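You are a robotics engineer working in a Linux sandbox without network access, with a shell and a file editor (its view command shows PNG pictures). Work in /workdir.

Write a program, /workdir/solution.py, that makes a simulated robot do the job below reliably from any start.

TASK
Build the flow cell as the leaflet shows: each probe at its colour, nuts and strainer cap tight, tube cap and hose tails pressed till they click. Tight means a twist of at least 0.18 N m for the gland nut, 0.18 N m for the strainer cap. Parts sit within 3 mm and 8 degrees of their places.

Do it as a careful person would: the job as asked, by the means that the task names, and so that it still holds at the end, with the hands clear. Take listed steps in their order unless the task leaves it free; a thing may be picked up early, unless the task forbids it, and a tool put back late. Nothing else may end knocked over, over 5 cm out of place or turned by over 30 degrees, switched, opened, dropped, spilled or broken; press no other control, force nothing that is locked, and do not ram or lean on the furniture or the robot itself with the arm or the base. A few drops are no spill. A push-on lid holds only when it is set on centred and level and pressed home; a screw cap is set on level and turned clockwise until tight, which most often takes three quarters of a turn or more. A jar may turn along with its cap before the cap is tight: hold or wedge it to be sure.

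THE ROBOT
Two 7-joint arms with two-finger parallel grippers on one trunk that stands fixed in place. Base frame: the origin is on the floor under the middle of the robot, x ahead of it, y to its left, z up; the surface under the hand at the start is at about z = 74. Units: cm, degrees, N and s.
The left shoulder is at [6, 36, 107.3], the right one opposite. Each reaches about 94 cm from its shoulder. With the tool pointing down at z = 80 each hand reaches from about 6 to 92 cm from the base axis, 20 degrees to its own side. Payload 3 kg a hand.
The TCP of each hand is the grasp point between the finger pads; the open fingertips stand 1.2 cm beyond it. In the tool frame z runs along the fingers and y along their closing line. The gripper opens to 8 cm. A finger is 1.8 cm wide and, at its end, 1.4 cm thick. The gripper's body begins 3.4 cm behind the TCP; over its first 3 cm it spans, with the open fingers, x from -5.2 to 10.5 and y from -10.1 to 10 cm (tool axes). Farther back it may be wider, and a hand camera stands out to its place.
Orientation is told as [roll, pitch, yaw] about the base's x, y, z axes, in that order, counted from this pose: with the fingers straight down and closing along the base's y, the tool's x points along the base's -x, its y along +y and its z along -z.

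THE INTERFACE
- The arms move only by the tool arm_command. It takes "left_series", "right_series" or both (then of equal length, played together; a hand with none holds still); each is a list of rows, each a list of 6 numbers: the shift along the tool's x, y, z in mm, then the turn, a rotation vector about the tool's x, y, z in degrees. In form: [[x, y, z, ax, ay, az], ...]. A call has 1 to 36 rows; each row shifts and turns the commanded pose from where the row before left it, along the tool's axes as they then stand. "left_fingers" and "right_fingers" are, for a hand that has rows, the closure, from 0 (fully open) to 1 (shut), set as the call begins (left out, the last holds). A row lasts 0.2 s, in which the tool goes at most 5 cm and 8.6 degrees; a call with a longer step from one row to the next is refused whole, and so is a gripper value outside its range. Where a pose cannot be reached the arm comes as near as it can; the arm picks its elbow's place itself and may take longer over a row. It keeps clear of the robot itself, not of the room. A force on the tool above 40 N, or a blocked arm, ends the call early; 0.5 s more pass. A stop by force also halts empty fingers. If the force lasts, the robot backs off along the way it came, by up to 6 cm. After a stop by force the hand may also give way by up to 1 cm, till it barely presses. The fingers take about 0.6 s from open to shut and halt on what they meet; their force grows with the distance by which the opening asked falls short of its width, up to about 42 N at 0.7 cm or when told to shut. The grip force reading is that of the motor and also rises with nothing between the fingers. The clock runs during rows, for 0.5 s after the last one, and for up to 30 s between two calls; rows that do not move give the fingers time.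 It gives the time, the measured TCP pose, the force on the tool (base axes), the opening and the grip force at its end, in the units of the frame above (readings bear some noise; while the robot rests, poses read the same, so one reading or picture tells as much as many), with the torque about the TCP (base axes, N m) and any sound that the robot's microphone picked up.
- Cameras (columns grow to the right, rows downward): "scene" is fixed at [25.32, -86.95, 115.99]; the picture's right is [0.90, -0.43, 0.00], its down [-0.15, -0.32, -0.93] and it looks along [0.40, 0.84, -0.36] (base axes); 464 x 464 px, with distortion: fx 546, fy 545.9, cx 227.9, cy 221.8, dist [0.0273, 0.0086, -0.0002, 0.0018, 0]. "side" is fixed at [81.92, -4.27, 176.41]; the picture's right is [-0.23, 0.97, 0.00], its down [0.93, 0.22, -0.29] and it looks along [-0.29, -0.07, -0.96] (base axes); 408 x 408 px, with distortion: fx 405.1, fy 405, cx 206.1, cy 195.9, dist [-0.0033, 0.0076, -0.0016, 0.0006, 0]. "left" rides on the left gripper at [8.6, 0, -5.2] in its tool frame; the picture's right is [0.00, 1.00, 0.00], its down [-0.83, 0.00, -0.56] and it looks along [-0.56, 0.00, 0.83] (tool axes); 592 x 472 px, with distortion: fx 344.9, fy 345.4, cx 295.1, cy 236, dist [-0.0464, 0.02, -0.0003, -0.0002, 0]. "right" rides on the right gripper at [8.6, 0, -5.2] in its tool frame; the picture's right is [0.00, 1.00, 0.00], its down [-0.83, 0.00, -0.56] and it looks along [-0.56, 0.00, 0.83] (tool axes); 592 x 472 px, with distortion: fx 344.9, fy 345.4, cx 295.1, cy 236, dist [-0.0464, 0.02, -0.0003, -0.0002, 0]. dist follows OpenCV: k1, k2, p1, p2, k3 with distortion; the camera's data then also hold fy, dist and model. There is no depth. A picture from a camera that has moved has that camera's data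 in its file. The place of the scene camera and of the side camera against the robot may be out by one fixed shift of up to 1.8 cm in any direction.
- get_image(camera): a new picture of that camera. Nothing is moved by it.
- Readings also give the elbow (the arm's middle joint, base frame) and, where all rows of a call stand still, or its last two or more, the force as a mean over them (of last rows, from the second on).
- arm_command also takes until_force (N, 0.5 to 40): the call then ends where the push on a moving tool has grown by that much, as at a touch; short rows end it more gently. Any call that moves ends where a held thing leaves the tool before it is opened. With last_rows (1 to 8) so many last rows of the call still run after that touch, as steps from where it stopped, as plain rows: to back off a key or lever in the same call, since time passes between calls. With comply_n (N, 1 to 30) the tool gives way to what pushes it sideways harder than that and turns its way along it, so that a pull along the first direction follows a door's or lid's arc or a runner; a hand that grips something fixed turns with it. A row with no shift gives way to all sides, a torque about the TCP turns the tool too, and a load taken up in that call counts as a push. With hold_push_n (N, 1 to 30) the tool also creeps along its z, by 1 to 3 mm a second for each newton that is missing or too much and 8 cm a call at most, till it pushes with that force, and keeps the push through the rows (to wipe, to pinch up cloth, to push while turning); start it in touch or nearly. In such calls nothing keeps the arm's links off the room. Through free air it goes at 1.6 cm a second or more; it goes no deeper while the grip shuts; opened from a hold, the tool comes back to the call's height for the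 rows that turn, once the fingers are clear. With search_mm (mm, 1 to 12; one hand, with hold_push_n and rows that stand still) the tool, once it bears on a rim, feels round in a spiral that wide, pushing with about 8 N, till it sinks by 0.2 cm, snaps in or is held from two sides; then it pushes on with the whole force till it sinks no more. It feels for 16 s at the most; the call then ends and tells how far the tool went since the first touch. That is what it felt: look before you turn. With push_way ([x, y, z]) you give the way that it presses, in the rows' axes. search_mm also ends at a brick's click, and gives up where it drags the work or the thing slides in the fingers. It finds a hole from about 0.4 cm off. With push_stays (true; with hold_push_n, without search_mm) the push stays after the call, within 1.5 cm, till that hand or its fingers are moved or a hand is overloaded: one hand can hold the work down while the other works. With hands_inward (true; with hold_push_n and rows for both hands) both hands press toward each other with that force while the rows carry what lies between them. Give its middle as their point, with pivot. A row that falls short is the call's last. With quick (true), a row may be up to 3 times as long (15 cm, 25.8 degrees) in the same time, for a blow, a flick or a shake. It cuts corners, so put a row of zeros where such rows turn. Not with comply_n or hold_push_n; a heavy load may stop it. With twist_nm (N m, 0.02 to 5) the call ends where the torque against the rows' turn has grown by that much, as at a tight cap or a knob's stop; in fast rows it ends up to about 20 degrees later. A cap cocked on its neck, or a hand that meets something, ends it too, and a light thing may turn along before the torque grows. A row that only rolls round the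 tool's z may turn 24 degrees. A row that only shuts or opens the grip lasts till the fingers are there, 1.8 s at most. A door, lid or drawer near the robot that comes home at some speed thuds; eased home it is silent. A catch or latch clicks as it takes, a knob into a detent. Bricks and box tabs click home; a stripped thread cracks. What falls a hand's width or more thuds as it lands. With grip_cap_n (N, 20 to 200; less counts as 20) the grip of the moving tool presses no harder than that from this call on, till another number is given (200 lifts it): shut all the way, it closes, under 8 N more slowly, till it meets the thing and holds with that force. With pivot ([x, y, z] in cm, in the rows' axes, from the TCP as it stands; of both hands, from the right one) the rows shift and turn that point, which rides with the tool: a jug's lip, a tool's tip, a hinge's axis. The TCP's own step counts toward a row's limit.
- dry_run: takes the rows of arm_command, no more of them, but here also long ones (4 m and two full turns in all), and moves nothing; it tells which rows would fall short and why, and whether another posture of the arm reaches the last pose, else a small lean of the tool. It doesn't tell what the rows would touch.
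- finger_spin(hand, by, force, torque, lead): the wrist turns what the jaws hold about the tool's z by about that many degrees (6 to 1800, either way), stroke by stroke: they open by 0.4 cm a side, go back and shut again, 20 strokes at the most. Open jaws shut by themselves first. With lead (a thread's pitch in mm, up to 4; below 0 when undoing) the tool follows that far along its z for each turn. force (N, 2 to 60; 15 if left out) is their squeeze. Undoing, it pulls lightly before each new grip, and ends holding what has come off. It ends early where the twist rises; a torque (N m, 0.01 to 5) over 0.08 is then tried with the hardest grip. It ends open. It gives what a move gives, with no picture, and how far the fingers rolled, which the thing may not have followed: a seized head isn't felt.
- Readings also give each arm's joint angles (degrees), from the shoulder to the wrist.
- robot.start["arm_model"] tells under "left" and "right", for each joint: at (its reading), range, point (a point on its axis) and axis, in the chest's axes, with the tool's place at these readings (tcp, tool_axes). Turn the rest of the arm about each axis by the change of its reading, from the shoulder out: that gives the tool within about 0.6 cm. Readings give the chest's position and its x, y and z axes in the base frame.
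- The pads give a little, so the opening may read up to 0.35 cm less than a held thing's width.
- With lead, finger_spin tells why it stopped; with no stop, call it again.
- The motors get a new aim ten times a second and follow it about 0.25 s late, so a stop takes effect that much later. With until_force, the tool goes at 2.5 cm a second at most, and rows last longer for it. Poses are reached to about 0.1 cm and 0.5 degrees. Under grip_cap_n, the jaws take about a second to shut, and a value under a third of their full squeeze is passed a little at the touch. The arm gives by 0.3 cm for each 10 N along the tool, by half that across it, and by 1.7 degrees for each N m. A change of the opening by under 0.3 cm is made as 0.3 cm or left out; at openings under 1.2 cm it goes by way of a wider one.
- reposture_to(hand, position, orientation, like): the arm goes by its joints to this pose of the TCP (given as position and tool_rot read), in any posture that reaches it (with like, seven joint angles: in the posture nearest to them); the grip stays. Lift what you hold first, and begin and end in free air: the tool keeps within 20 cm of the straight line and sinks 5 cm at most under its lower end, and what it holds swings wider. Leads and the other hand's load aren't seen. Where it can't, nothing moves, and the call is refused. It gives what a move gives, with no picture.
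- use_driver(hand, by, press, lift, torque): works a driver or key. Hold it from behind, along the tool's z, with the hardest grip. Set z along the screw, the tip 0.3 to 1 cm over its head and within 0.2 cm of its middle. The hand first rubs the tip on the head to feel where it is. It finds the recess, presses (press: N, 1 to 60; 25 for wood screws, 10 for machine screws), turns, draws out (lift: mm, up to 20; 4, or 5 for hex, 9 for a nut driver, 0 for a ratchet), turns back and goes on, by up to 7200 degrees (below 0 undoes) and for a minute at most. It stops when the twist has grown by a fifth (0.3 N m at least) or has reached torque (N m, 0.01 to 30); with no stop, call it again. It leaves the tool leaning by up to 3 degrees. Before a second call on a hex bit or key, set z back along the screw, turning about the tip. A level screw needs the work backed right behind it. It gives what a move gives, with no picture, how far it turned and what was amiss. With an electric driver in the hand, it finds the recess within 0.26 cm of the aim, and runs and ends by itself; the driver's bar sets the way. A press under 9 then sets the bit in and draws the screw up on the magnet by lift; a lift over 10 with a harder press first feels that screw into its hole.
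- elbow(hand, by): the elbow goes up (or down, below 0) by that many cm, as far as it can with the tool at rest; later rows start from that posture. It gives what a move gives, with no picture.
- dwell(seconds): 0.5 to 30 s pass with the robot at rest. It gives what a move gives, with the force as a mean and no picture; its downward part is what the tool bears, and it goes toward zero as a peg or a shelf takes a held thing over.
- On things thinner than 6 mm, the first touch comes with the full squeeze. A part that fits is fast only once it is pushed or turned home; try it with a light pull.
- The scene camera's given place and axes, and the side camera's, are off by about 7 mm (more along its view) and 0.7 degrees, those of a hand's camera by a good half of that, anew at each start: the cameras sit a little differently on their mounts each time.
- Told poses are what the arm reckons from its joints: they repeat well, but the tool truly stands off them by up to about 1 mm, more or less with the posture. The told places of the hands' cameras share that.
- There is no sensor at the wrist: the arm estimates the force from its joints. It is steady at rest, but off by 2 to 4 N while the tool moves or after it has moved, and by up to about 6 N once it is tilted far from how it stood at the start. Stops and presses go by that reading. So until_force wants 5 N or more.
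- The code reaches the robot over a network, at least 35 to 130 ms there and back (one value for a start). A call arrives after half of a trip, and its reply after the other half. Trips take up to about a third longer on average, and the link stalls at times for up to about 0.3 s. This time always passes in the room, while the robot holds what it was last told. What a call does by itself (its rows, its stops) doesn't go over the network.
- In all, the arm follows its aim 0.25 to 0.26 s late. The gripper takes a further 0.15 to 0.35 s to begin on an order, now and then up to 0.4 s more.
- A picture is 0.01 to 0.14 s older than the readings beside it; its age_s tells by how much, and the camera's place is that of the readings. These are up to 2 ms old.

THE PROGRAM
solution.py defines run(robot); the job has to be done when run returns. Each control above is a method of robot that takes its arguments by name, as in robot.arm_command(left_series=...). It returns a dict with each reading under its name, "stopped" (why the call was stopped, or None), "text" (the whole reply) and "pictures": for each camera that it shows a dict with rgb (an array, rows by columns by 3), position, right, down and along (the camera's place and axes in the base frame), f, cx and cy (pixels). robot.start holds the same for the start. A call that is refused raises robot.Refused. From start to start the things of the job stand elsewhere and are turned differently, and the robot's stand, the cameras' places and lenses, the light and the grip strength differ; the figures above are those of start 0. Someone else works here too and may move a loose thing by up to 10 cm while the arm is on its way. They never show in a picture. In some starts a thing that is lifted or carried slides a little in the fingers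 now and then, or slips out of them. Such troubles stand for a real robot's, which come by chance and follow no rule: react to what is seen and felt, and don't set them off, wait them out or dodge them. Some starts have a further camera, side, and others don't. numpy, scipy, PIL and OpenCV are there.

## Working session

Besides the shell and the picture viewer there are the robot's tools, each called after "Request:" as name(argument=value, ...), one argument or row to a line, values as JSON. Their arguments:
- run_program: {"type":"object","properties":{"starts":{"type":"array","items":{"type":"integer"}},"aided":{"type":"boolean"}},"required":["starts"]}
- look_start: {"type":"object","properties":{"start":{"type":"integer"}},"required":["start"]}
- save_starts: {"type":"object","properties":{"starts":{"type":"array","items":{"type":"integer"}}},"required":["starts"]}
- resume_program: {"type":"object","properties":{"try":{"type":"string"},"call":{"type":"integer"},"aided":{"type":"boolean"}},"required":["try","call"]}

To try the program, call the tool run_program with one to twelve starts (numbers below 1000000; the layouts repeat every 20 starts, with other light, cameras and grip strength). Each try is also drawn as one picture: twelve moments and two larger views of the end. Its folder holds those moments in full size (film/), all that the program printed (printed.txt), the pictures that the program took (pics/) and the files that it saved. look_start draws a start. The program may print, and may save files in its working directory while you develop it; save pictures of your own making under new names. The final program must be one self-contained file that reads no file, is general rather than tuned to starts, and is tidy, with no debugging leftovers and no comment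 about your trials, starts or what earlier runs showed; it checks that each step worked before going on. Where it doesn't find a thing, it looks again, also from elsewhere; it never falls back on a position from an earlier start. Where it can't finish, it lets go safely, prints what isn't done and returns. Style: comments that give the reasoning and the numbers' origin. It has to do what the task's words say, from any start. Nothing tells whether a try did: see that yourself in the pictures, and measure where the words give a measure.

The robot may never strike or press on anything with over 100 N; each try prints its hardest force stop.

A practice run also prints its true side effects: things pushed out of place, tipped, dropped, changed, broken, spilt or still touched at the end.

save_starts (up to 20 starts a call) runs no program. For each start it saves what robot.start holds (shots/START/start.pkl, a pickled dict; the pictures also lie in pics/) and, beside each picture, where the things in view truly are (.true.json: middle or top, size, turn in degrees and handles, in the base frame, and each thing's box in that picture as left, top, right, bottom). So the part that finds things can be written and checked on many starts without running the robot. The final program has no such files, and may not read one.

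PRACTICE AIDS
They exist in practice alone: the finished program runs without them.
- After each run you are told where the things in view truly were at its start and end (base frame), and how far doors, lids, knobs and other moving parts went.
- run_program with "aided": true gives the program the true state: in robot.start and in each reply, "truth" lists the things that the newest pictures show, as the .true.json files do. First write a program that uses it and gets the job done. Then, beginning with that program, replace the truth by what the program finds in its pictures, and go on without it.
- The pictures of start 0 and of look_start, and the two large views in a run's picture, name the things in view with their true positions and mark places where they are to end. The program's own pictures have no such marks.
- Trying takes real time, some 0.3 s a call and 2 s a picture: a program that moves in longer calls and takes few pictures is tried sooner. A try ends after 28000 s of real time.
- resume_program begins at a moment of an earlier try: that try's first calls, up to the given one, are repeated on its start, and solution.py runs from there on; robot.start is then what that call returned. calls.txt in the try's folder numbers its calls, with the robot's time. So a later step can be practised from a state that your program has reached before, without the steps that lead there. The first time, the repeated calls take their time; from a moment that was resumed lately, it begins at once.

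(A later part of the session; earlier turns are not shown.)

```bash
cd /workdir; cat src/10_head.py src/20_view.py
```

```text
"""Builds the flow cell in the order of its leaflet.

All lengths are cm. A pose is a 4 x 4 matrix. The hand cameras find the things
by fitting outlines of their known shapes to edges in the pictures; a height
map of the bench tells which grasps are free; touch finishes each insertion.
The sizes of the parts, the block and the hand were measured from pictures.
"""
from collections import Counter
from copy import copy
from dataclasses import dataclass, field, replace
from functools import lru_cache
from itertools import chain, groupby, permutations, product

import cv2
import numpy as np
from scipy.spatial.transform import Rotation

TABLE = 74.0
X, Y, Z = np.eye(3)
SIDE = {"left": 1, "right": -1}
FINGERS_DOWN = np.diag([-1.0, 1.0, -1.0])


class Failed(Exception):
    """A step did not work. The message says what was seen or felt; near is where a part may now be."""

    def __init__(self, message, near=None):
        super().__init__(message)
        self.near = near


# ---------------------------------------------------------------- geometry

def norm(v):
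    return float(np.linalg.norm(v))


def unit(v):
    v = np.asarray(v, float)
    return v / np.maximum(np.linalg.norm(v, axis=-1, keepdims=True), 1e-9)


def turn(axis, degrees=1.0):
    return Rotation.from_rotvec(np.multiply(axis, degrees), degrees=True).as_matrix()


def frame(place=(0, 0, 0), axes=np.eye(3)):
    pose = np.eye(4)
    pose[:3, :3], pose[:3, 3] = axes, place
    return pose


def flat(x, y, yaw, z=0.0):
    return frame((x, y, z), turn(Z, yaw))


def shifted(pose, by):
    return frame(pose[:3, 3] + by, pose[:3, :3])


def raised(pose, by):
    return shifted(pose, by * Z)


def inverse(pose):
    return frame(-pose[:3, :3].T @ pose[:3, 3], pose[:3, :3].T)


def moved(pose, points):
    return np.asarray(points, float) @ pose[:3, :3].T + pose[:3, 3]


def along(foot, axis):
    """The pose of a round part: its z runs from the foot up its axis."""
    axis = unit(axis)
    across = unit(np.cross(Z if abs(axis[2]) < 0.7 else Y, axis))
    return frame(foot, np.column_stack([across, np.cross(axis, across), axis]))


def angle_between(a, b):
    return float(np.degrees(np.arccos(np.clip(unit(a) @ unit(b), -1, 1))))


def bearing(v):
    return float(np.degrees(np.arctan2(v[1], v[0])))


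def wrapped(degrees):
    return (degrees + 180) % 360 - 180


def grid(*ranges):
    return np.stack(np.meshgrid(*ranges, indexing="ij"), -1).reshape(-1, len(ranges))


def spaced(low, high, step):
    return np.linspace(low, high, int(round((high - low) / step)) + 1)


# ------------------------------------------------------ pictures and edges

# An edge is looked for in a weighted sum of the channels, its "mark". The colours' weights
# add up to zero, so they are blind to shadows and to grey things.
MARKS = {
    "light": np.ones(3) / 3, "dark": -np.ones(3) / 3, "either": np.ones(3) / 3,
    "orange": unit((0.79, -0.22, -0.57)), "red": unit((0.82, -0.41, -0.41)),
    "yellow": unit((0.55, 0.25, -0.80)), "brass": unit((0.63, 0.13, -0.76)),
    "green": unit((-0.62, 0.77, -0.15)), "blue": unit((-0.62, -0.15, 0.77)),
    "purple": unit((-0.09, -0.66, 0.75)), "cyan": unit((-0.78, 0.18, 0.60)),
}
# An edge that may be either lighter or darker is found by chance more often.
WORTH = {"either": 0.4}
# The usual strength of each colour, as a share of the brightness.
SATURATION = {"orange": 0.95, "red": 1.0, "yellow": 0.84, "brass": 0.66, "green": 0.54,
              "blue": 0.8, "purple": 0.5, "cyan": 0.12}
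# The hand camera in the tool frame, as told; Arm.mount holds the true place.
TOLD_MOUNT = frame((8.656, 0, -5.237), np.array(
    [[0, 1, 0], [-0.82694, 0, -0.56230], [-0.56230, 0, 0.82694]]).T)
# Corners of a finger in the tool frame; y counts from the pad's face.
FINGER_HULL = np.array([(x, y, z) for x in (-1.0, 1.0) for y, z in (
    (0.0, 1.1), (1.45, 1.1), (0.0, -0.9), (1.2, -3.4), (3.0, -3.4))])


class View:
    """One picture of a hand camera, with the lens and the colour cast taken out."""

    def __init__(self, picture, mount, gap, offset=0.0):
        self.focal = np.array([picture["f"], picture["fy"]], np.float32)
        self.centre = np.array([picture["cx"], picture["cy"]], np.float32)
        lens = np.array([[picture["f"], 0, picture["cx"]],
                         [0, picture["fy"], picture["cy"]], [0, 0, 1]])
        self.size = picture["rgb"].shape[1::-1]
        maps = cv2.initUndistortRectifyMap(
            lens, np.array(picture["dist"]), None, lens, self.size, cv2.CV_32FC1)
        rgb = cv2.remap(picture["rgb"].astype(np.float32), *maps, cv2.INTER_CUBIC,
                        borderMode=cv2.BORDER_REPLICATE)
        # Most of any picture is grey bench, so its median colour is the cast.
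        coarse = cv2.resize(rgb, None, fx=0.125, fy=0.125, interpolation=cv2.INTER_AREA) + 1
        coarse = coarse[coarse.mean(2) >= np.median(coarse.mean(2))]
        self.rgb = rgb / np.median(coarse / coarse.mean(1, keepdims=True), axis=0)
        self.soft = cv2.GaussianBlur(self.rgb, (0, 0), 0.7)
        self.light = cv2.GaussianBlur(self.rgb.mean(2), (0, 0), 3)
        self.grain = np.diff(self.soft[::7], axis=1).reshape(-1, 3)
        axes = np.column_stack([picture["right"], picture["down"], picture["along"]])
        told = frame(np.add(picture["position"], offset), Rotation.from_matrix(axes).as_matrix())
        self.tool, self.gap, self.slopes = told @ inverse(TOLD_MOUNT), gap, {}
        self.set_mount(mount)

    def set_mount(self, mount):
        self.mount, self.pose = mount, self.tool @ mount
        self.eye, self.to_camera = self.pose[:3, 3], inverse(self.pose)
        self.scale = 0.85 * self.focal[0] / max(self.eye[2] - TABLE, 10)   # pixels a cm, roughly
        self.free = np.zeros(self.size[::-1], np.uint8)
        self.free[4:-4, 4:-4] = 1
        for side in (1, -1):
            finger = (FINGER_HULL + Y * self.gap / 2) * (1, side, 1)
            self.paint(self.free, moved(self.tool, finger), 0)
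        self.slopes.clear()

    def lens(self, in_camera):
        return in_camera[..., :2] / np.maximum(in_camera[..., 2:], 0.5) * self.focal + self.centre

    def project(self, points):
        return self.lens(moved(self.to_camera, points))

    def paint(self, image, corners, value):
        """Fills the picture of a convex body, as far as it is before the camera."""
        hull = cv2.convexHull(np.clip(self.project(corners), -2e4, 2e4).astype(np.int32))
        cv2.fillConvexPoly(image, hull, value)

    def without(self, parts):
        """The same picture with these parts masked."""
        view = copy(self)
        view.free, view.slopes = self.free.copy(), {}
        for part in parts:
            self.paint(view.free, part.skin(None, 0.12), 0)
        return view

    def at_height(self, pixel, z):
        ray = self.pose[:3, :3] @ np.append((pixel - self.centre) / self.focal, 1)
        return self.eye + ray * (z - self.eye[2]) / min(ray[2], -0.05)

    @staticmethod
    def sample(image, pixels, how=cv2.INTER_LINEAR):
        flat_pixels = np.float32(pixels).reshape(-1, pixels.shape[-2], 2)
        values = cv2.remap(image, flat_pixels, None, how)
        return values.reshape(pixels.shape[:-1] + image.shape[2:])

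    def sees(self, points):
        return self.sample(self.free, self.project(points), cv2.INTER_NEAREST) > 0

    def colour(self, points):
        """The median colour at those of the points that are in view, or None."""
        points = points[self.sees(points)]
        if len(points) < 3:
            return None
        return np.median(self.sample(self.soft, self.project(points)), axis=0)

    def faint(self, mark, light):
        """The slope (levels a pixel) from which an edge counts: above shading and grain."""
        return 0.03 * SATURATION.get(mark, 1) * light + 1.5 * np.median(abs(self.grain @ MARKS[mark]))

    def slope(self, mark, blur):
        """The mark's gradient, squashed so that every clear edge has length 1, and the mask."""
        if (mark, blur) not in self.slopes:
            image = cv2.GaussianBlur(self.rgb @ np.float32(MARKS[mark]), (0, 0), blur)
            slope = np.dstack(np.gradient(image)[::-1])
            size = np.sqrt((slope ** 2).sum(2) + self.faint(mark, self.light) ** 2)
            self.slopes[mark, blur] = np.float32(np.dstack([slope * (self.free / size)[..., None], self.free]))
        return self.slopes[mark, blur]

    def nearest_edges(self, pixels, normals, mark, span):
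        """Offset along each normal to the best edge within span pixels, and its clearness."""
        steps = np.arange(-span - 1, span + 1.01, 0.5)
        line = pixels[:, None] + steps[:, None] * normals[:, None]
        aside = (normals[:, ::-1] * (1, -1))[:, None]
        profile = sum(self.sample(self.soft, line + k * aside) for k in (-1, 0, 1)) @ MARKS[mark] / 3
        rise, steps = profile[:, 2:] - profile[:, :-2], steps[1:-1]
        if mark == "either":
            rise = abs(rise)
        before, here, after = rise[:, :-2], rise[:, 1:-1], rise[:, 2:]
        faint = self.faint(mark, self.sample(self.light, pixels))[:, None] + 0.01
        clear = np.where((here > before) & (here >= after) & (here > 0),
                         here ** 2 / (here ** 2 + faint ** 2), 0)
        pick = np.arange(len(pixels)), np.argmax(
            clear * np.sqrt(abs(here)) * np.exp(-0.5 * (steps[1:-1] / span) ** 2), axis=1)
        bend = np.minimum(before[pick] - 2 * here[pick] + after[pick], -1e-6)
        offset = steps[1:-1][pick[1]] + np.clip(0.25 * (before - after)[pick] / bend, -0.5, 0.5)
        return offset, clear[pick]


# An outline is a function of the eye's place in a thing's own frame. It gives a list of
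# (mark, points, normals); each normal stands on the plane through the eye and the edge
# and points to the side where the mark is higher.

def edge_normals(eye, points, tangents, brighter):
    normals = unit(np.cross(tangents, points - eye))
    return normals * np.where((normals * brighter).sum(1) < 0, -1, 1)[:, None]


def straight(start, end, brighter, step=0.5):
    """Points, tangents and bright sides along a line, short of its corners."""
    start, end = np.array(start, float), np.array(end, float)
    count = max(2, int(norm(end - start) / step))
    points = start + (np.arange(count) + 1)[:, None] / (count + 1) * (end - start)
    return points, np.tile(end - start, (count, 1)), np.tile(np.array(brighter, float), (count, 1))


def rectangle(centre, half_x, half_y, inside, step=0.5):
    """The sides of a level rectangle; inside is 1 for a bright one and -1 for a dark one."""
    sides = []
    for out, run in ((half_x * X, half_y * Y), (half_y * Y, half_x * X)):
        sides += [straight(centre + k * out - run, centre + k * out + run, -k * inside * out, step)
                  for k in (1, -1)]
    return sides


def ring(centre, radius, inside, step=0.25):
    angles = np.linspace(0, 2 * np.pi, max(12, int(2 * np.pi * radius / step)), endpoint=False)
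    out = np.column_stack([np.cos(angles), np.sin(angles), 0 * angles])
    return centre + radius * out, np.cross(Z, out), -inside * out


def joined(pieces):
    return tuple(np.vstack(part) for part in zip(*pieces))


def box_entry(eye, points, low, high):
    """How far toward each point (1 = there) the sight line enters the box; inf if never."""
    way = np.where(abs(points - eye) < 1e-9, 1e-9, points - eye)
    a, b = (np.array(low) - eye) / way, (np.array(high) - eye) / way
    entry, leave = np.minimum(a, b).max(1), np.maximum(a, b).min(1)
    return np.where(entry < leave, entry, np.inf)


def drum_entry(eye, points, low, high, radius):
    """The same for a cylinder round the z axis."""
    way = np.where(abs(points - eye) < 1e-9, 1e-9, points - eye)
    square = (way[:, :2] ** 2).sum(1)
    middle = -(way[:, :2] @ eye[:2]) / square
    half = middle ** 2 - (eye[:2] @ eye[:2] - radius ** 2) / square
    root = np.sqrt(np.maximum(half, 0))
    a, b = (low - eye[2]) / way[:, 2], (high - eye[2]) / way[:, 2]
    entry = np.maximum(middle - root, np.minimum(a, b))
    leave = np.minimum(middle + root, np.maximum(a, b))
    return np.where((entry < leave) & (leave > 0), entry, np.inf)


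def traced(outline, in_camera):
    """An outline as the camera has it: (mark, points, normals in the picture)."""
    return [(mark, points, unit((normals @ in_camera[:3, :3].T)[:, :2]))
            for mark, points, normals in outline(inverse(in_camera)[:3, 3]) if len(points)]


def sweep(views, outline, pose, shifts, blur):
    """Edge agreement of a thing at each of the shifts from its pose; blur is in cm."""
    score = np.zeros(len(shifts))
    for view in views:
        in_camera = view.to_camera @ pose
        width = np.clip(round(2 * blur * view.focal[0] / norm(view.eye - (*pose[:2, 3], max(pose[2, 3], TABLE)))) / 2, 1.5, 5)
        steps = np.float32(shifts @ view.pose[:3, :3])[:, None]
        for mark, points, normals in traced(outline, in_camera):
            pixels = view.lens(np.float32(moved(in_camera, points)) + steps)
            slope = view.sample(view.slope(mark, width), pixels, cv2.INTER_NEAREST)
            agree = np.einsum("ijk,jk->ij", slope[..., :2], np.float32(normals))
            # A point in view that finds no edge counts against the place.
            agree = abs(agree) - 0.15 * slope[..., 2] if mark == "either" else agree
            score += WORTH.get(mark, 1.0) * (agree - 0.2 * slope[..., 2]).sum(1)
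    return score


@dataclass
class Fit:
    values: np.ndarray
    found: float      # edge points that lie on an edge of the picture
    seen: float       # edge points that should

    @property
    def share(self):
        return self.found / max(self.seen, 1)

    @property
    def evidence(self):
        """Found points speak for a pose, missing ones against it."""
        return self.found - 0.4 * self.seen


def fit_edges(sights, start, leeway, spans):
    """Gauss-Newton fit of outlines to edges, searching less widely in each round.

    A sight is (view, outline, pose in the camera as a function of the values, masked);
    leeway is how far each value is expected to be from its start. Two more unknowns take
    up the pixels by which blur makes bright areas grow and coloured ones shrink.
    """
    count = len(start)
    start, leeway = np.append(start, (0.0, -0.3)), np.append(leeway, (0.2, 0.2))
    values = start.copy()
    for span in spans:
        slopes, offsets, clears, worths = [], [], [], []
        for view, outline, pose_of, masked in sights:
            poses = [pose_of(values[:count] + nudge) for nudge in (0, *1e-3 * np.eye(count))]
            for mark, points, normals in traced(outline, poses[0]):
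                pixels = view.lens(np.array([moved(pose, points) for pose in poses]))
                keep = view.sample(view.free, pixels[0], cv2.INTER_NEAREST) >= masked
                if not keep.any():
                    continue
                pixels, normals = pixels[:, keep], normals[keep]
                grow = np.array({"light": (1, 0), "dark": (-1, 0), "either": (0, 0)}.get(mark, (0, 1)))
                offset, clear = view.nearest_edges(
                    pixels[0] - (grow @ values[count:]) * normals, normals, mark, span)
                slope = ((pixels[1:] - pixels[0]) * normals).sum(2).T / 1e-3
                slopes.append(np.column_stack([slope, np.tile(-grow, (len(slope), 1))]))
                offsets.append(offset)
                clears.append(clear)
                worths.append(np.full(len(clear), WORTH.get(mark, 1.0)))
        if not slopes:
            return Fit(values[:count], 0, 0)
        slope, offset, worth = np.vstack(slopes), np.hstack(offsets), np.hstack(worths)
        clear = worth * np.hstack(clears)
        step, scatter = 0 * values, max(0.5, span / 4)
        for _ in range(5):
            # Cauchy weights; neighbouring points err alike, so four count as one.
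            weight = clear / (scatter ** 2 + (offset - slope @ step) ** 2) / 4
            step = np.linalg.solve(slope.T * weight @ slope + np.diag(leeway ** -2.0),
                                   slope.T @ (weight * offset) + (start - values) / leeway ** 2)
        values += step
    return Fit(values[:count], float(clear @ np.exp(-0.5 * (offset - slope @ step) ** 2)), worth.sum())


def fit_pose(views, outline, pose_of, start, leeway, spans):
    """Fits a thing whose pose in the base frame is a function of the values."""
    return fit_edges([(view, outline, lambda v, c=view.to_camera: c @ pose_of(v), True)
                      for view in views], start, leeway, spans)


def peaks(scores, places, count, apart):
    """Indices of the best scores whose places lie apart."""
    scores, picked = np.array(scores), []
    while len(picked) < count and np.isfinite(scores.max()):
        picked.append(scores.argmax())
        scores[np.linalg.norm(places - places[picked[-1]], axis=1) < apart] = -np.inf
    return picked


def search_bench(views, outline, xs, ys, yaws):
    """The fit (x, y, yaw) of an outline somewhere within these bounds.

    A coarse pass over the whole range gives a few likely places; each is then tried finely.
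    """
    def likely(xs, ys, yaws, blur, count):
        middle = np.array([np.mean(xs), np.mean(ys), 0])
        places = grid(xs, ys, [0])
        scores = np.array([sweep(views, outline, flat(*middle[:2], yaw), places - middle, blur)
                           for yaw in yaws])
        return [(*places[k, :2], yaws[scores[:, k].argmax()]) for k in peaks(scores.max(0), places, count, 2)]

    near = spaced(-1.8, 1.8, 0.15)
    fine = [likely(x + near, y + near, yaw + spaced(-3, 3, 1), 0.14, 1)[0]
            for x, y, yaw in likely(spaced(*xs, 0.6), spaced(*ys, 0.6), spaced(*yaws, 3), 0.33, 6)]
    return max((fit_pose(views, outline, lambda v: flat(*v), place, (0.5, 0.5, 2), (4, 3, 2))
                for place in fine), key=lambda fit: fit.evidence)
```

```bash
cd /workdir; cat src/30_bench.py src/40_parts.py
```

```text
# ------------------------------------------------- block, trays and leaflet

# The block's frame: x runs toward the OUT end, z is the base frame's.
PLATE = np.array([14.48, 5.98, 75.48])
BAR = (-14.1, -1.4, PLATE[2]), (14.1, 3.4, 78.5)
# Middle of each opening's rim, its bore's radius and its outer radius.
PORTS = {
    "strainer": ((-12, 1, 79.6), 0.95, 1.35), "sight": ((12, 1, 78.78), 1.05, 1.35),
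    0: ((-6, 1, 79.8), 0.89, 1.25), 1: ((0, 1, 79.8), 0.89, 1.25), 2: ((6, 1, 79.8), 0.89, 1.25),
    "in": ((-12, -4, 77.2), 0.53, 0.98), "out": ((12, -4, 77.2), 0.53, 0.98),
}
LABELS = [np.array([x, -0.855, 78.5]) for x in (-6, 0, 6)]


@lru_cache(None)
def block_edges(step):
    """Edges of the block, and for each the way in which its face falls off, if any."""
    bar = joined(rectangle(np.array([0, 1, 78.5]), 14.1, 2.4, 1, step))
    plate = joined(rectangle(PLATE[2] * Z, *PLATE[:2], -1, step))
    marks = [side for label in LABELS for side in rectangle(label, 1.795, 0.445, -1, step)]
    for x in (-8.8, 8.8):
        marks += rectangle(np.array([x, -4, PLATE[2]]), 1.205, 0.555, 1, step)
    marks = joined(marks + [ring(centre, bore, -1, step / 2) for centre, bore, _ in PORTS.values()])
    return (*joined([bar, plate, marks]), np.vstack([-bar[2], plate[2], 0 * marks[2]]))


def block_outline(eye, step=0.5):
    points, tangents, brighter, falls = block_edges(step)
    # An edge above a wall that faces the eye has too little contrast.
    keep = ((eye - points) * falls).sum(1) <= 0
    keep &= box_entry(eye, points, *BAR) > 0.995
    for (x, y, top), _, outer in PORTS.values():
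        keep &= drum_entry(eye - (x, y, 0), points - (x, y, 0), TABLE, top, outer) > 0.995
    return [("light", points[keep], edge_normals(eye, points, tangents, brighter)[keep])]


def find_block(views):
    """(x, y, yaw) of the block, anywhere on the bench between the trays."""
    return search_bench(views, lambda eye: block_outline(eye, 1.5), (46, 78), (-26, 26), (-180, 177))


def label_colours(views, block):
    """The colour of the label at each of the three probe ports."""
    names = ("blue", "yellow", "red")
    votes = np.zeros((3, 3))
    for view in views:
        for port, label in enumerate(LABELS):
            colour = view.colour(moved(block, label + grid(spaced(-1.6, 1.6, 0.2), (-0.3, 0.3), [0])))
            if colour is not None:
                votes[port] += [MARKS[name] @ colour / colour.mean() for name in names]
    order = max(permutations(range(3)), key=lambda order: votes[range(3), order].sum())
    return [names[k] for k in order]


def pad_outline(eye, gap):
    """The borders of the black finger pads, in the tool frame."""
    pieces = []
    for side in (1, -1):
        inner, face, heel = (side * (gap / 2 + y) for y in (0.2, 0.94, 0.8))
        pieces += [straight((0.92, face, -0.55), (0.92, face, 0.87), side * Y, 0.1),
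                   straight((0.92, inner, 0.92), (0.92, face, 0.92), Z, 0.1),
                   straight((-0.65, heel, -0.65), (0.82, heel, -0.65), side * Y, 0.1),
                   straight((-0.75, inner, -0.65), (-0.75, heel, -0.65), -X, 0.1)]
    points, tangents, brighter = joined(pieces)
    return [("light", points, edge_normals(eye, points, tangents, brighter))]


def calibrate(views, block):
    """The camera's true mount, and the fit of the block (x, y, yaw, z) that goes with it.

    Seen from several sides the block fixes the mount's tilt and its place across the tool;
    the finger pads tie the camera to the very fingers that will hold the parts. The mount
    is off by millimetres, which is up to 25 pixels at the pads: hence the wide first rounds.
    """
    def mount(v):
        return TOLD_MOUNT @ frame(v[4:7], turn(v[7:10]))

    blocks = [(view, block_outline, lambda v, t=view.tool: inverse(t @ mount(v)) @ flat(*v[:4]), True)
              for view in views]
    pads = [(view, lambda eye, gap=view.gap: pad_outline(eye, gap), lambda v: inverse(mount(v)), False)
            for view in views]
    leeway = [2, 2, 3, 0.1, 0.5, 0.5, 0.5, 0.7, 0.7, 0.7]
    fit = fit_edges(blocks, [*block, 0, 0, 0, 0, 0, 0, 0], leeway, (14, 12, 10, 8, 6, 4, 3))
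    fit = fit_edges(blocks + pads, fit.values, leeway, (12, 9, 6, 4, 3, 2, 2))
    return mount(fit.values), fit


# A tray's frame lies in its middle; holders are (x, y, top, bore, outer radius).
TRAY = np.array([10.25, 11.75, 75.1])
TRAY_FLOOR = 74.5
HOLDERS = {
    "left": [(6.6, y, 76.4, 0.7, 1.0) for y in (-7, 0, 7)],
    "right": [(6.6, 0, 76.0, 1.08, 1.35), (-6.6, 7, 75.5, 0.55, 0.85),
              (-6.6, 0, 75.5, 0.55, 0.85), (-6.6, -7, 74.9, 0.63, 0.9)],
}


def tray_outline(eye, side):
    """The dark tray against the table: the foot of its near walls, the rim of its far ones."""
    points, tangents, brighter = joined(rectangle(0 * Z, *TRAY[:2], -1, 1.0))
    points[:, 2] = np.where(((eye - points) * brighter).sum(1) > 0, TABLE + 0.2, TRAY[2] - 0.1)
    rings = [ring((x, y, top), bore, -1) for x, y, top, bore, _ in HOLDERS[side] if x < 0]
    points, tangents, brighter = joined([(points, tangents, brighter), *rings])
    return [("light", points, edge_normals(eye, points, tangents, brighter))]


def find_tray(views, side):
    return search_bench(views, lambda eye: tray_outline(eye, side), (48, 76),
                        sorted(SIDE[side] * np.array([10, 55])), (-30, 30))


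# The leaflet leans back; its frame lies in the middle of its lower edge, x away from the robot.
LEAFLET_HALF = 21.0
LEAFLET_UP = 29.7 * np.array([np.cos(np.radians(60)), 0, np.sin(np.radians(60))])
LEAFLET = np.array([(0, k * LEAFLET_HALF, TABLE + 0.55) + up * LEAFLET_UP for k in (1, -1) for up in (0, 1)])


def leaflet_outline(eye):
    left, left_top, right, right_top = LEAFLET
    points, tangents, brighter = joined([
        straight(left, right, LEAFLET_UP, 1.0), straight(left, left_top, -Y, 1.0),
        straight(right, right_top, Y, 1.0)])
    return [("light", points, edge_normals(eye, points, tangents, brighter))]


def find_leaflet(views):
    return search_bench(views, leaflet_outline, (70, 94), (-26, 26), (-24, 24))


# ------------------------------------------------------------------- parts

@dataclass(frozen=True)
class Kind:
    """A round part. Heights count from its foot, which is the end that goes in first."""
    name: str
    mark: str
    drums: tuple          # (from, to, radius, mark) of each cylinder that it is made of
    bores: tuple          # radii of the openings in its foot and its top
    tips: float           # how far down it the fingertips may go, so that it can still be seated
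    across: float = 0.0   # where it is held crosswise, so that the other hand can take its top
    alike: bool = False   # whether its ends are alike

    @property
    def length(self):
        return max(drum[1] for drum in self.drums)

    @property
    def radius(self):
        return max(drum[2] for drum in self.drums)

    @property
    def stubby(self):
        """Stubby parts stand safely on either end."""
        return self.length < 3.5 * self.radius

    def outline(self, eye):
        """Its silhouette, and the opening that faces the eye."""
        groups = {}
        for low, high, radius, mark in self.drums:
            pieces = [ring(height * Z, radius, 1, 0.2) for height in (low, high)]
            aside = np.degrees(np.arccos(min(1, radius / max(norm(eye[:2]), 1e-6))))
            for out in (turn(Z, bearing(eye) + aside)[:, 0], turn(Z, bearing(eye) - aside)[:, 0]):
                pieces.append(straight(radius * out + low * Z, radius * out + high * Z, -out, 0.2))
            groups.setdefault(mark, []).extend(pieces)
        outline = []
        for mark, pieces in groups.items():
            points, tangents, inward = joined(pieces)
            normals = edge_normals(eye, points, tangents, inward)
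            # On the silhouette, the mark is seen just to one side of the point and not to the other.
            own = np.array([drum[3] == mark for drum in self.drums] + [False])
            sides = [own[self.first_drum(eye, points + k * 0.03 * normals)] for k in (1, -1)]
            keep = sides[0] != sides[1]
            if mark:
                outline.append((mark, points[keep], (normals * np.where(sides[0], 1, -1)[:, None])[keep]))
        for height, bore, out in zip((0, self.length), self.bores, (-Z, Z)):
            if bore and angle_between(eye - height * Z, out) < 72:
                points, tangents, brighter = ring(height * Z, bore, -1, 0.2)
                outline.append(("light", points, edge_normals(eye, points, tangents, brighter)))
        return outline

    def first_drum(self, eye, points):
        """Which drum the sight line through each point meets first; -1 for none."""
        entries = np.array([drum_entry(eye, points, *drum[:3]) for drum in self.drums])
        return np.where(np.isfinite(entries.min(0)), entries.argmin(0), -1)

    def skin(self, mark=None, swell=0.0, step=0.3):
        """Points all over it, or over the drums with this mark."""
        return np.vstack([ring(height * Z, radius + swell, 1, step)[0]
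                          for low, high, radius, drum_mark in self.drums if mark in (None, drum_mark)
                          for height in spaced(low - swell, high + swell, step)])


def probe(colour):
    """A black shaft with a steel band, then a flange and a body in its colour, then a steel plug."""
    shaft = (0, 0.2, 0.42, "dark"), (0.2, 0.45, 0.6, "dark"), (0.45, 0.95, 0.6, ""), (0.95, 4.3, 0.6, "dark")
    head = (4.3, 4.55, 1.0, colour), (4.55, 8.2, 0.75, colour), (8.2, 8.9, 0.5, "")
    return Kind(colour + " probe", colour, shaft + head, (0, 0), 5.8, 3.0)


SEAL = Kind("seal", "orange", ((0, 1.6, 0.85, "orange"),), (0.66, 0.66), 0.77, alike=True)
PROBES = {colour: probe(colour) for colour in ("blue", "yellow", "red")}
NUT = Kind("nut", "dark", ((0, 2.6, 1.6, "dark"),), (1.3, 0.82), 1.45)
SCREEN = Kind("screen", "either", ((0, 5.4, 0.9, "either"),), (0.73, 0.73), 4.0, 2.3, alike=True)
CAP = Kind("strainer cap", "green", ((0, 3.07, 1.7, "green"), (3.07, 3.2, 1.57, "green")), (1.42, 0), 2.1)
TUBE = Kind("sight tube", "cyan",
            ((0, 0.15, 0.85, "either"), (0.15, 2.6, 1.0, "either"), (2.6, 9.6, 1.0, "cyan")), (0, 0), 7.3, 4.8)
FLOAT = Kind("float", "purple", ((0, 1.8, 0.45, "purple"), (0.12, 1.68, 0.55, "purple")), (0, 0), 0.85, alike=True)
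LID = Kind("tube cap", "light", ((0, 1.38, 1.35, "light"), (1.38, 1.5, 1.23, "light")), (1.03, 0), 0.35)
TAIL = Kind("hose tail", "brass",
            ((0, 1.15, 0.5, "brass"), (1.15, 2.3, 0.9, "brass"), (2.3, 4.4, 0.45, "brass")), (0, 0), 2.6, 1.45)
DELICATE = (SEAL, SCREEN, FLOAT)     # gripped with the least force
KINDS = (*PROBES.values(), SEAL, CAP, FLOAT, TAIL, TUBE, NUT, LID, SCREEN)


@dataclass(eq=False)
class Part:
    kind: Kind
    pose: np.ndarray
    fit: Fit = None
    sunk: float = -1.0    # below this height on it, it is hidden inside a port

    @property
    def axis(self):
        return self.pose[:3, 2]

    def at(self, height):
        return self.pose[:3, 3] + height * self.axis

    @property
    def middle(self):
        return self.at(self.kind.length / 2)

    @property
    def upright(self):
        return self.axis[2] > 0.9

    @property
    def lying(self):
        return abs(self.axis[2]) < 0.9

    def skin(self, *args):
        points = self.kind.skin(*args)
        return moved(self.pose, points[points[:, 2] > self.sunk])

    def outline(self, eye):
        return [(mark, points[points[:, 2] > self.sunk], normals[points[:, 2] > self.sunk])
                for mark, points, normals in self.kind.outline(eye)]

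    def placed(self, pose, fit=None):
        return Part(self.kind, pose, fit, self.sunk)

    def carried(self, by):
        return self.placed(by @ self.pose, self.fit)

    def reversed(self):
        return self.placed(along(self.at(self.kind.length), -self.axis), self.fit)


def refit(views, part, leeway, spans, pivot=None):
    """The part fitted anew; leeway is for shifts (base axes) and tilts about a height on it."""
    pivot = part.kind.length / 2 if pivot is None else pivot
    level = along(part.at(pivot), part.axis)

    def pose_of(v):
        return shifted(level, v[:3]) @ frame(axes=turn((v[3], v[4], 0))) @ frame(-pivot * Z)

    fit = fit_pose(views, part.outline, pose_of, np.zeros(5), leeway, spans)
    return part.placed(pose_of(fit.values), fit)


def looks_right(view, part):
    """Whether the part's own colour shows where it should; None if that is out of view."""
    kind = part.kind
    own, around = part.skin(kind.mark, -0.2), [ring(part.middle, kind.radius + 1.5, 1)[0]]
    low, high = (0, 0.75) if kind is NUT else (1.05, 9)
    # The screen is as grey as the bench: upright it shows a black bore, lying a bright ridge.
    if kind is SCREEN and part.lying:
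        own = np.array([part.at(height) for height in spaced(0.8, 4.6, 0.2)])
        aside = 0.85 * unit(np.cross(part.axis, part.middle - view.eye))
        around, low = [own + aside, own - aside], 1.12
    elif kind is SCREEN:
        own, low, high = ring(part.middle + kind.length / 2 * Z, 0.35, 1)[0], 0, 0.55
    own, *around = (view.colour(points) for points in (own, *around))
    if own is None or any(colour is None for colour in around):
        return None
    tint = own / (own.mean() + 3) - own.mean() / (own.mean() + 3)
    if kind.mark in SATURATION:
        nearest = max(SATURATION, key=lambda mark: MARKS[mark] @ tint)
        return nearest == kind.mark and 0.5 < norm(tint) / SATURATION[kind.mark] < 2
    return (norm(tint) < (0.09 if low else 0.25)
            and all(low < own.mean() / colour.mean() < high for colour in around))


def plausible(views, part):
    votes = [vote for vote in (looks_right(view, part) for view in views) if vote is not None]
    return part.fit.share > 0.42 and sum(votes) >= max(1, len(votes) / 2)


def rest_axes(kind):
    """The ways in which a part can rest: upright, upside down, or lying in any direction."""
    headings = np.arange(0, 180 if kind.alike and kind.stubby else 360, 20 if kind.stubby else 10)
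    return [Z, *[-Z] * (kind.stubby and not kind.alike), *(turn(Z, h)[:, 0] for h in headings)]


def best_rest(views, kind, floor_at, middle_for, reach, axes):
    """The resting pose that best explains the pictures; middle_for(axis) says where to try."""
    shifts = grid(spaced(-reach, reach, 0.15), spaced(-reach, reach, 0.15), [0])
    tried = []
    for axis in axes:
        pose = along(middle_for(axis) - kind.length / 2 * axis, axis)
        scores = sweep(views, kind.outline, pose, shifts, 0.11)
        tried.append((scores.max(), Part(kind, shifted(pose, shifts[scores.argmax()]))))
    tried.sort(key=lambda pair: -pair[0])
    lying = [part for _, part in tried if part.lying]
    # The best lying pose is also tried end for end: the two differ only in small features.
    reverse = [part for part in lying if part.axis @ lying[0].axis < -0.7]
    fitted = []
    for part in [part for _, part in tried if not part.lying] + lying[:2] + reverse[:1]:
        for _ in range(2):
            lowest = part.middle[2] - (kind.radius if part.lying else kind.length / 2)
            part = Part(kind, raised(part.pose, floor_at(part.middle) - lowest))
            part = refit(views, part, (0.3, 0.3, 0.25, 9, 9) if part.lying else (0.3, 0.3, 0.1, 1, 1), (5, 3, 2))
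        fitted.append(part)
    return max((part for part in fitted if plausible(views, part)),
               key=lambda part: part.fit.evidence, default=None)


def telltales(view, kind):
    """Masks of what could belong to such a part, each with the height on it of the patch's middle."""
    scale = view.scale
    smooth = cv2.GaussianBlur(view.rgb, (0, 0), 2.2 if kind is TUBE else 1.1)
    light = smooth.mean(2)

    def opened(image, width):
        disc = cv2.getStructuringElement(cv2.MORPH_ELLIPSE, (max(2, int(width * scale)),) * 2)
        return cv2.morphologyEx(np.float32(image), cv2.MORPH_OPEN, disc)

    if kind.mark in SATURATION:
        amount = smooth @ MARKS[kind.mark]
        mask = ((amount > 0.5 * SATURATION[kind.mark] * (light + 6))
                & (amount > 0.96 * np.linalg.norm(smooth - light[..., None], axis=2)))
        heights = [height for drum in kind.drums if drum[3] == kind.mark for height in drum[:2]]
        return [(opened(mask, 0.6 if kind is TUBE else 0.2), (min(heights) + max(heights)) / 2)]
    # Grey parts are told by their contrast to the median over some 10 cm round them.
    small = np.clip(cv2.resize(light, None, fx=0.25, fy=0.25), 0, 255).astype(np.uint8)
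    ground = cv2.resize(cv2.medianBlur(small, int(scale * 1.3) * 2 + 1), view.size)
    if kind is SCREEN:
        return [(opened(light < 0.5 * ground, 0.5), kind.length),
                (opened(light > 1.2 * opened(light, 1.8), 0.5), kind.length / 2)]
    mask = opened(light < 0.7 * ground, 1.5) if kind is NUT else opened(light > 1.1 * ground, 1.0)
    return [(mask, kind.length / 2)]


def patch_middles(view, mask):
    _, _, stats, middles = cv2.connectedComponentsWithStats(np.uint8(mask))
    areas = stats[1:, cv2.CC_STAT_AREA] / view.scale ** 2
    return [middles[1 + k] for k in np.argsort(-areas) if 0.25 < areas[k] < 60]


def showing(views, place):
    """The three nearest views of a place; from beyond 50 cm the parts are too small."""
    near = [view for view in views if view.sees(place[None])[0] and norm(view.eye - place) < 50]
    return sorted(near, key=lambda view: norm(view.eye - place))[:3]


def find_parts(views, wanted, bench, known=(), on_block=False):
    """Loose parts other than the known ones; wanted tells how many of each kind there can be."""
    areas = {view: bench.open_area(view, on_block) for view in views}
    found = []

    def explain(part):
        for view, area in areas.items():
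            view.paint(area, part.skin(None, 0.15), 0)

    def rest_under(view, pixel, kind, height):
        def middle_for(axis):
            above = {1: height, -1: kind.length - height}.get(round(axis[2]), kind.radius)
            floor = bench.floor_at(view.at_height(pixel, TABLE + 0.3 + above))
            return view.at_height(pixel, floor + above) + (kind.length / 2 - height) * axis

        place = middle_for(Z)
        return best_rest(showing(views, place) or [view], kind, bench.floor_at, middle_for, 1.5, rest_axes(kind))

    for part in known:
        explain(part)
    for kind in (kind for kind in KINDS if wanted.get(kind)):
        candidates = []
        masks = [(view, *telltale) for view in views for telltale in telltales(view, kind)]
        for view, mask, height in sorted(masks, key=lambda entry: -entry[2]):
            if sum(part.fit.share > 0.6 and part.upright for part in candidates) >= wanted[kind]:
                break
            tried = []
            # Patches are taken anew after each find, so that touching parts come apart.
            while fresh := [pixel for pixel in patch_middles(view, mask * areas[view])
                            if all(norm(pixel - old) > 6 for old in tried)
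                            and bench.covers(view.at_height(pixel, TABLE + 1))]:
                tried.append(fresh[0])
                if part := rest_under(view, fresh[0], kind, height):
                    candidates.append(part)
                    explain(part)
        kept = []
        for part in sorted(candidates, key=lambda part: -part.fit.evidence):
            if all(norm(part.middle - other.middle) > 0.7 * (kind.radius + other.kind.radius)
                   for other in (*known, *found, *kept)):
                kept.append(part)
        found += kept[:wanted[kind]]
    return found
```

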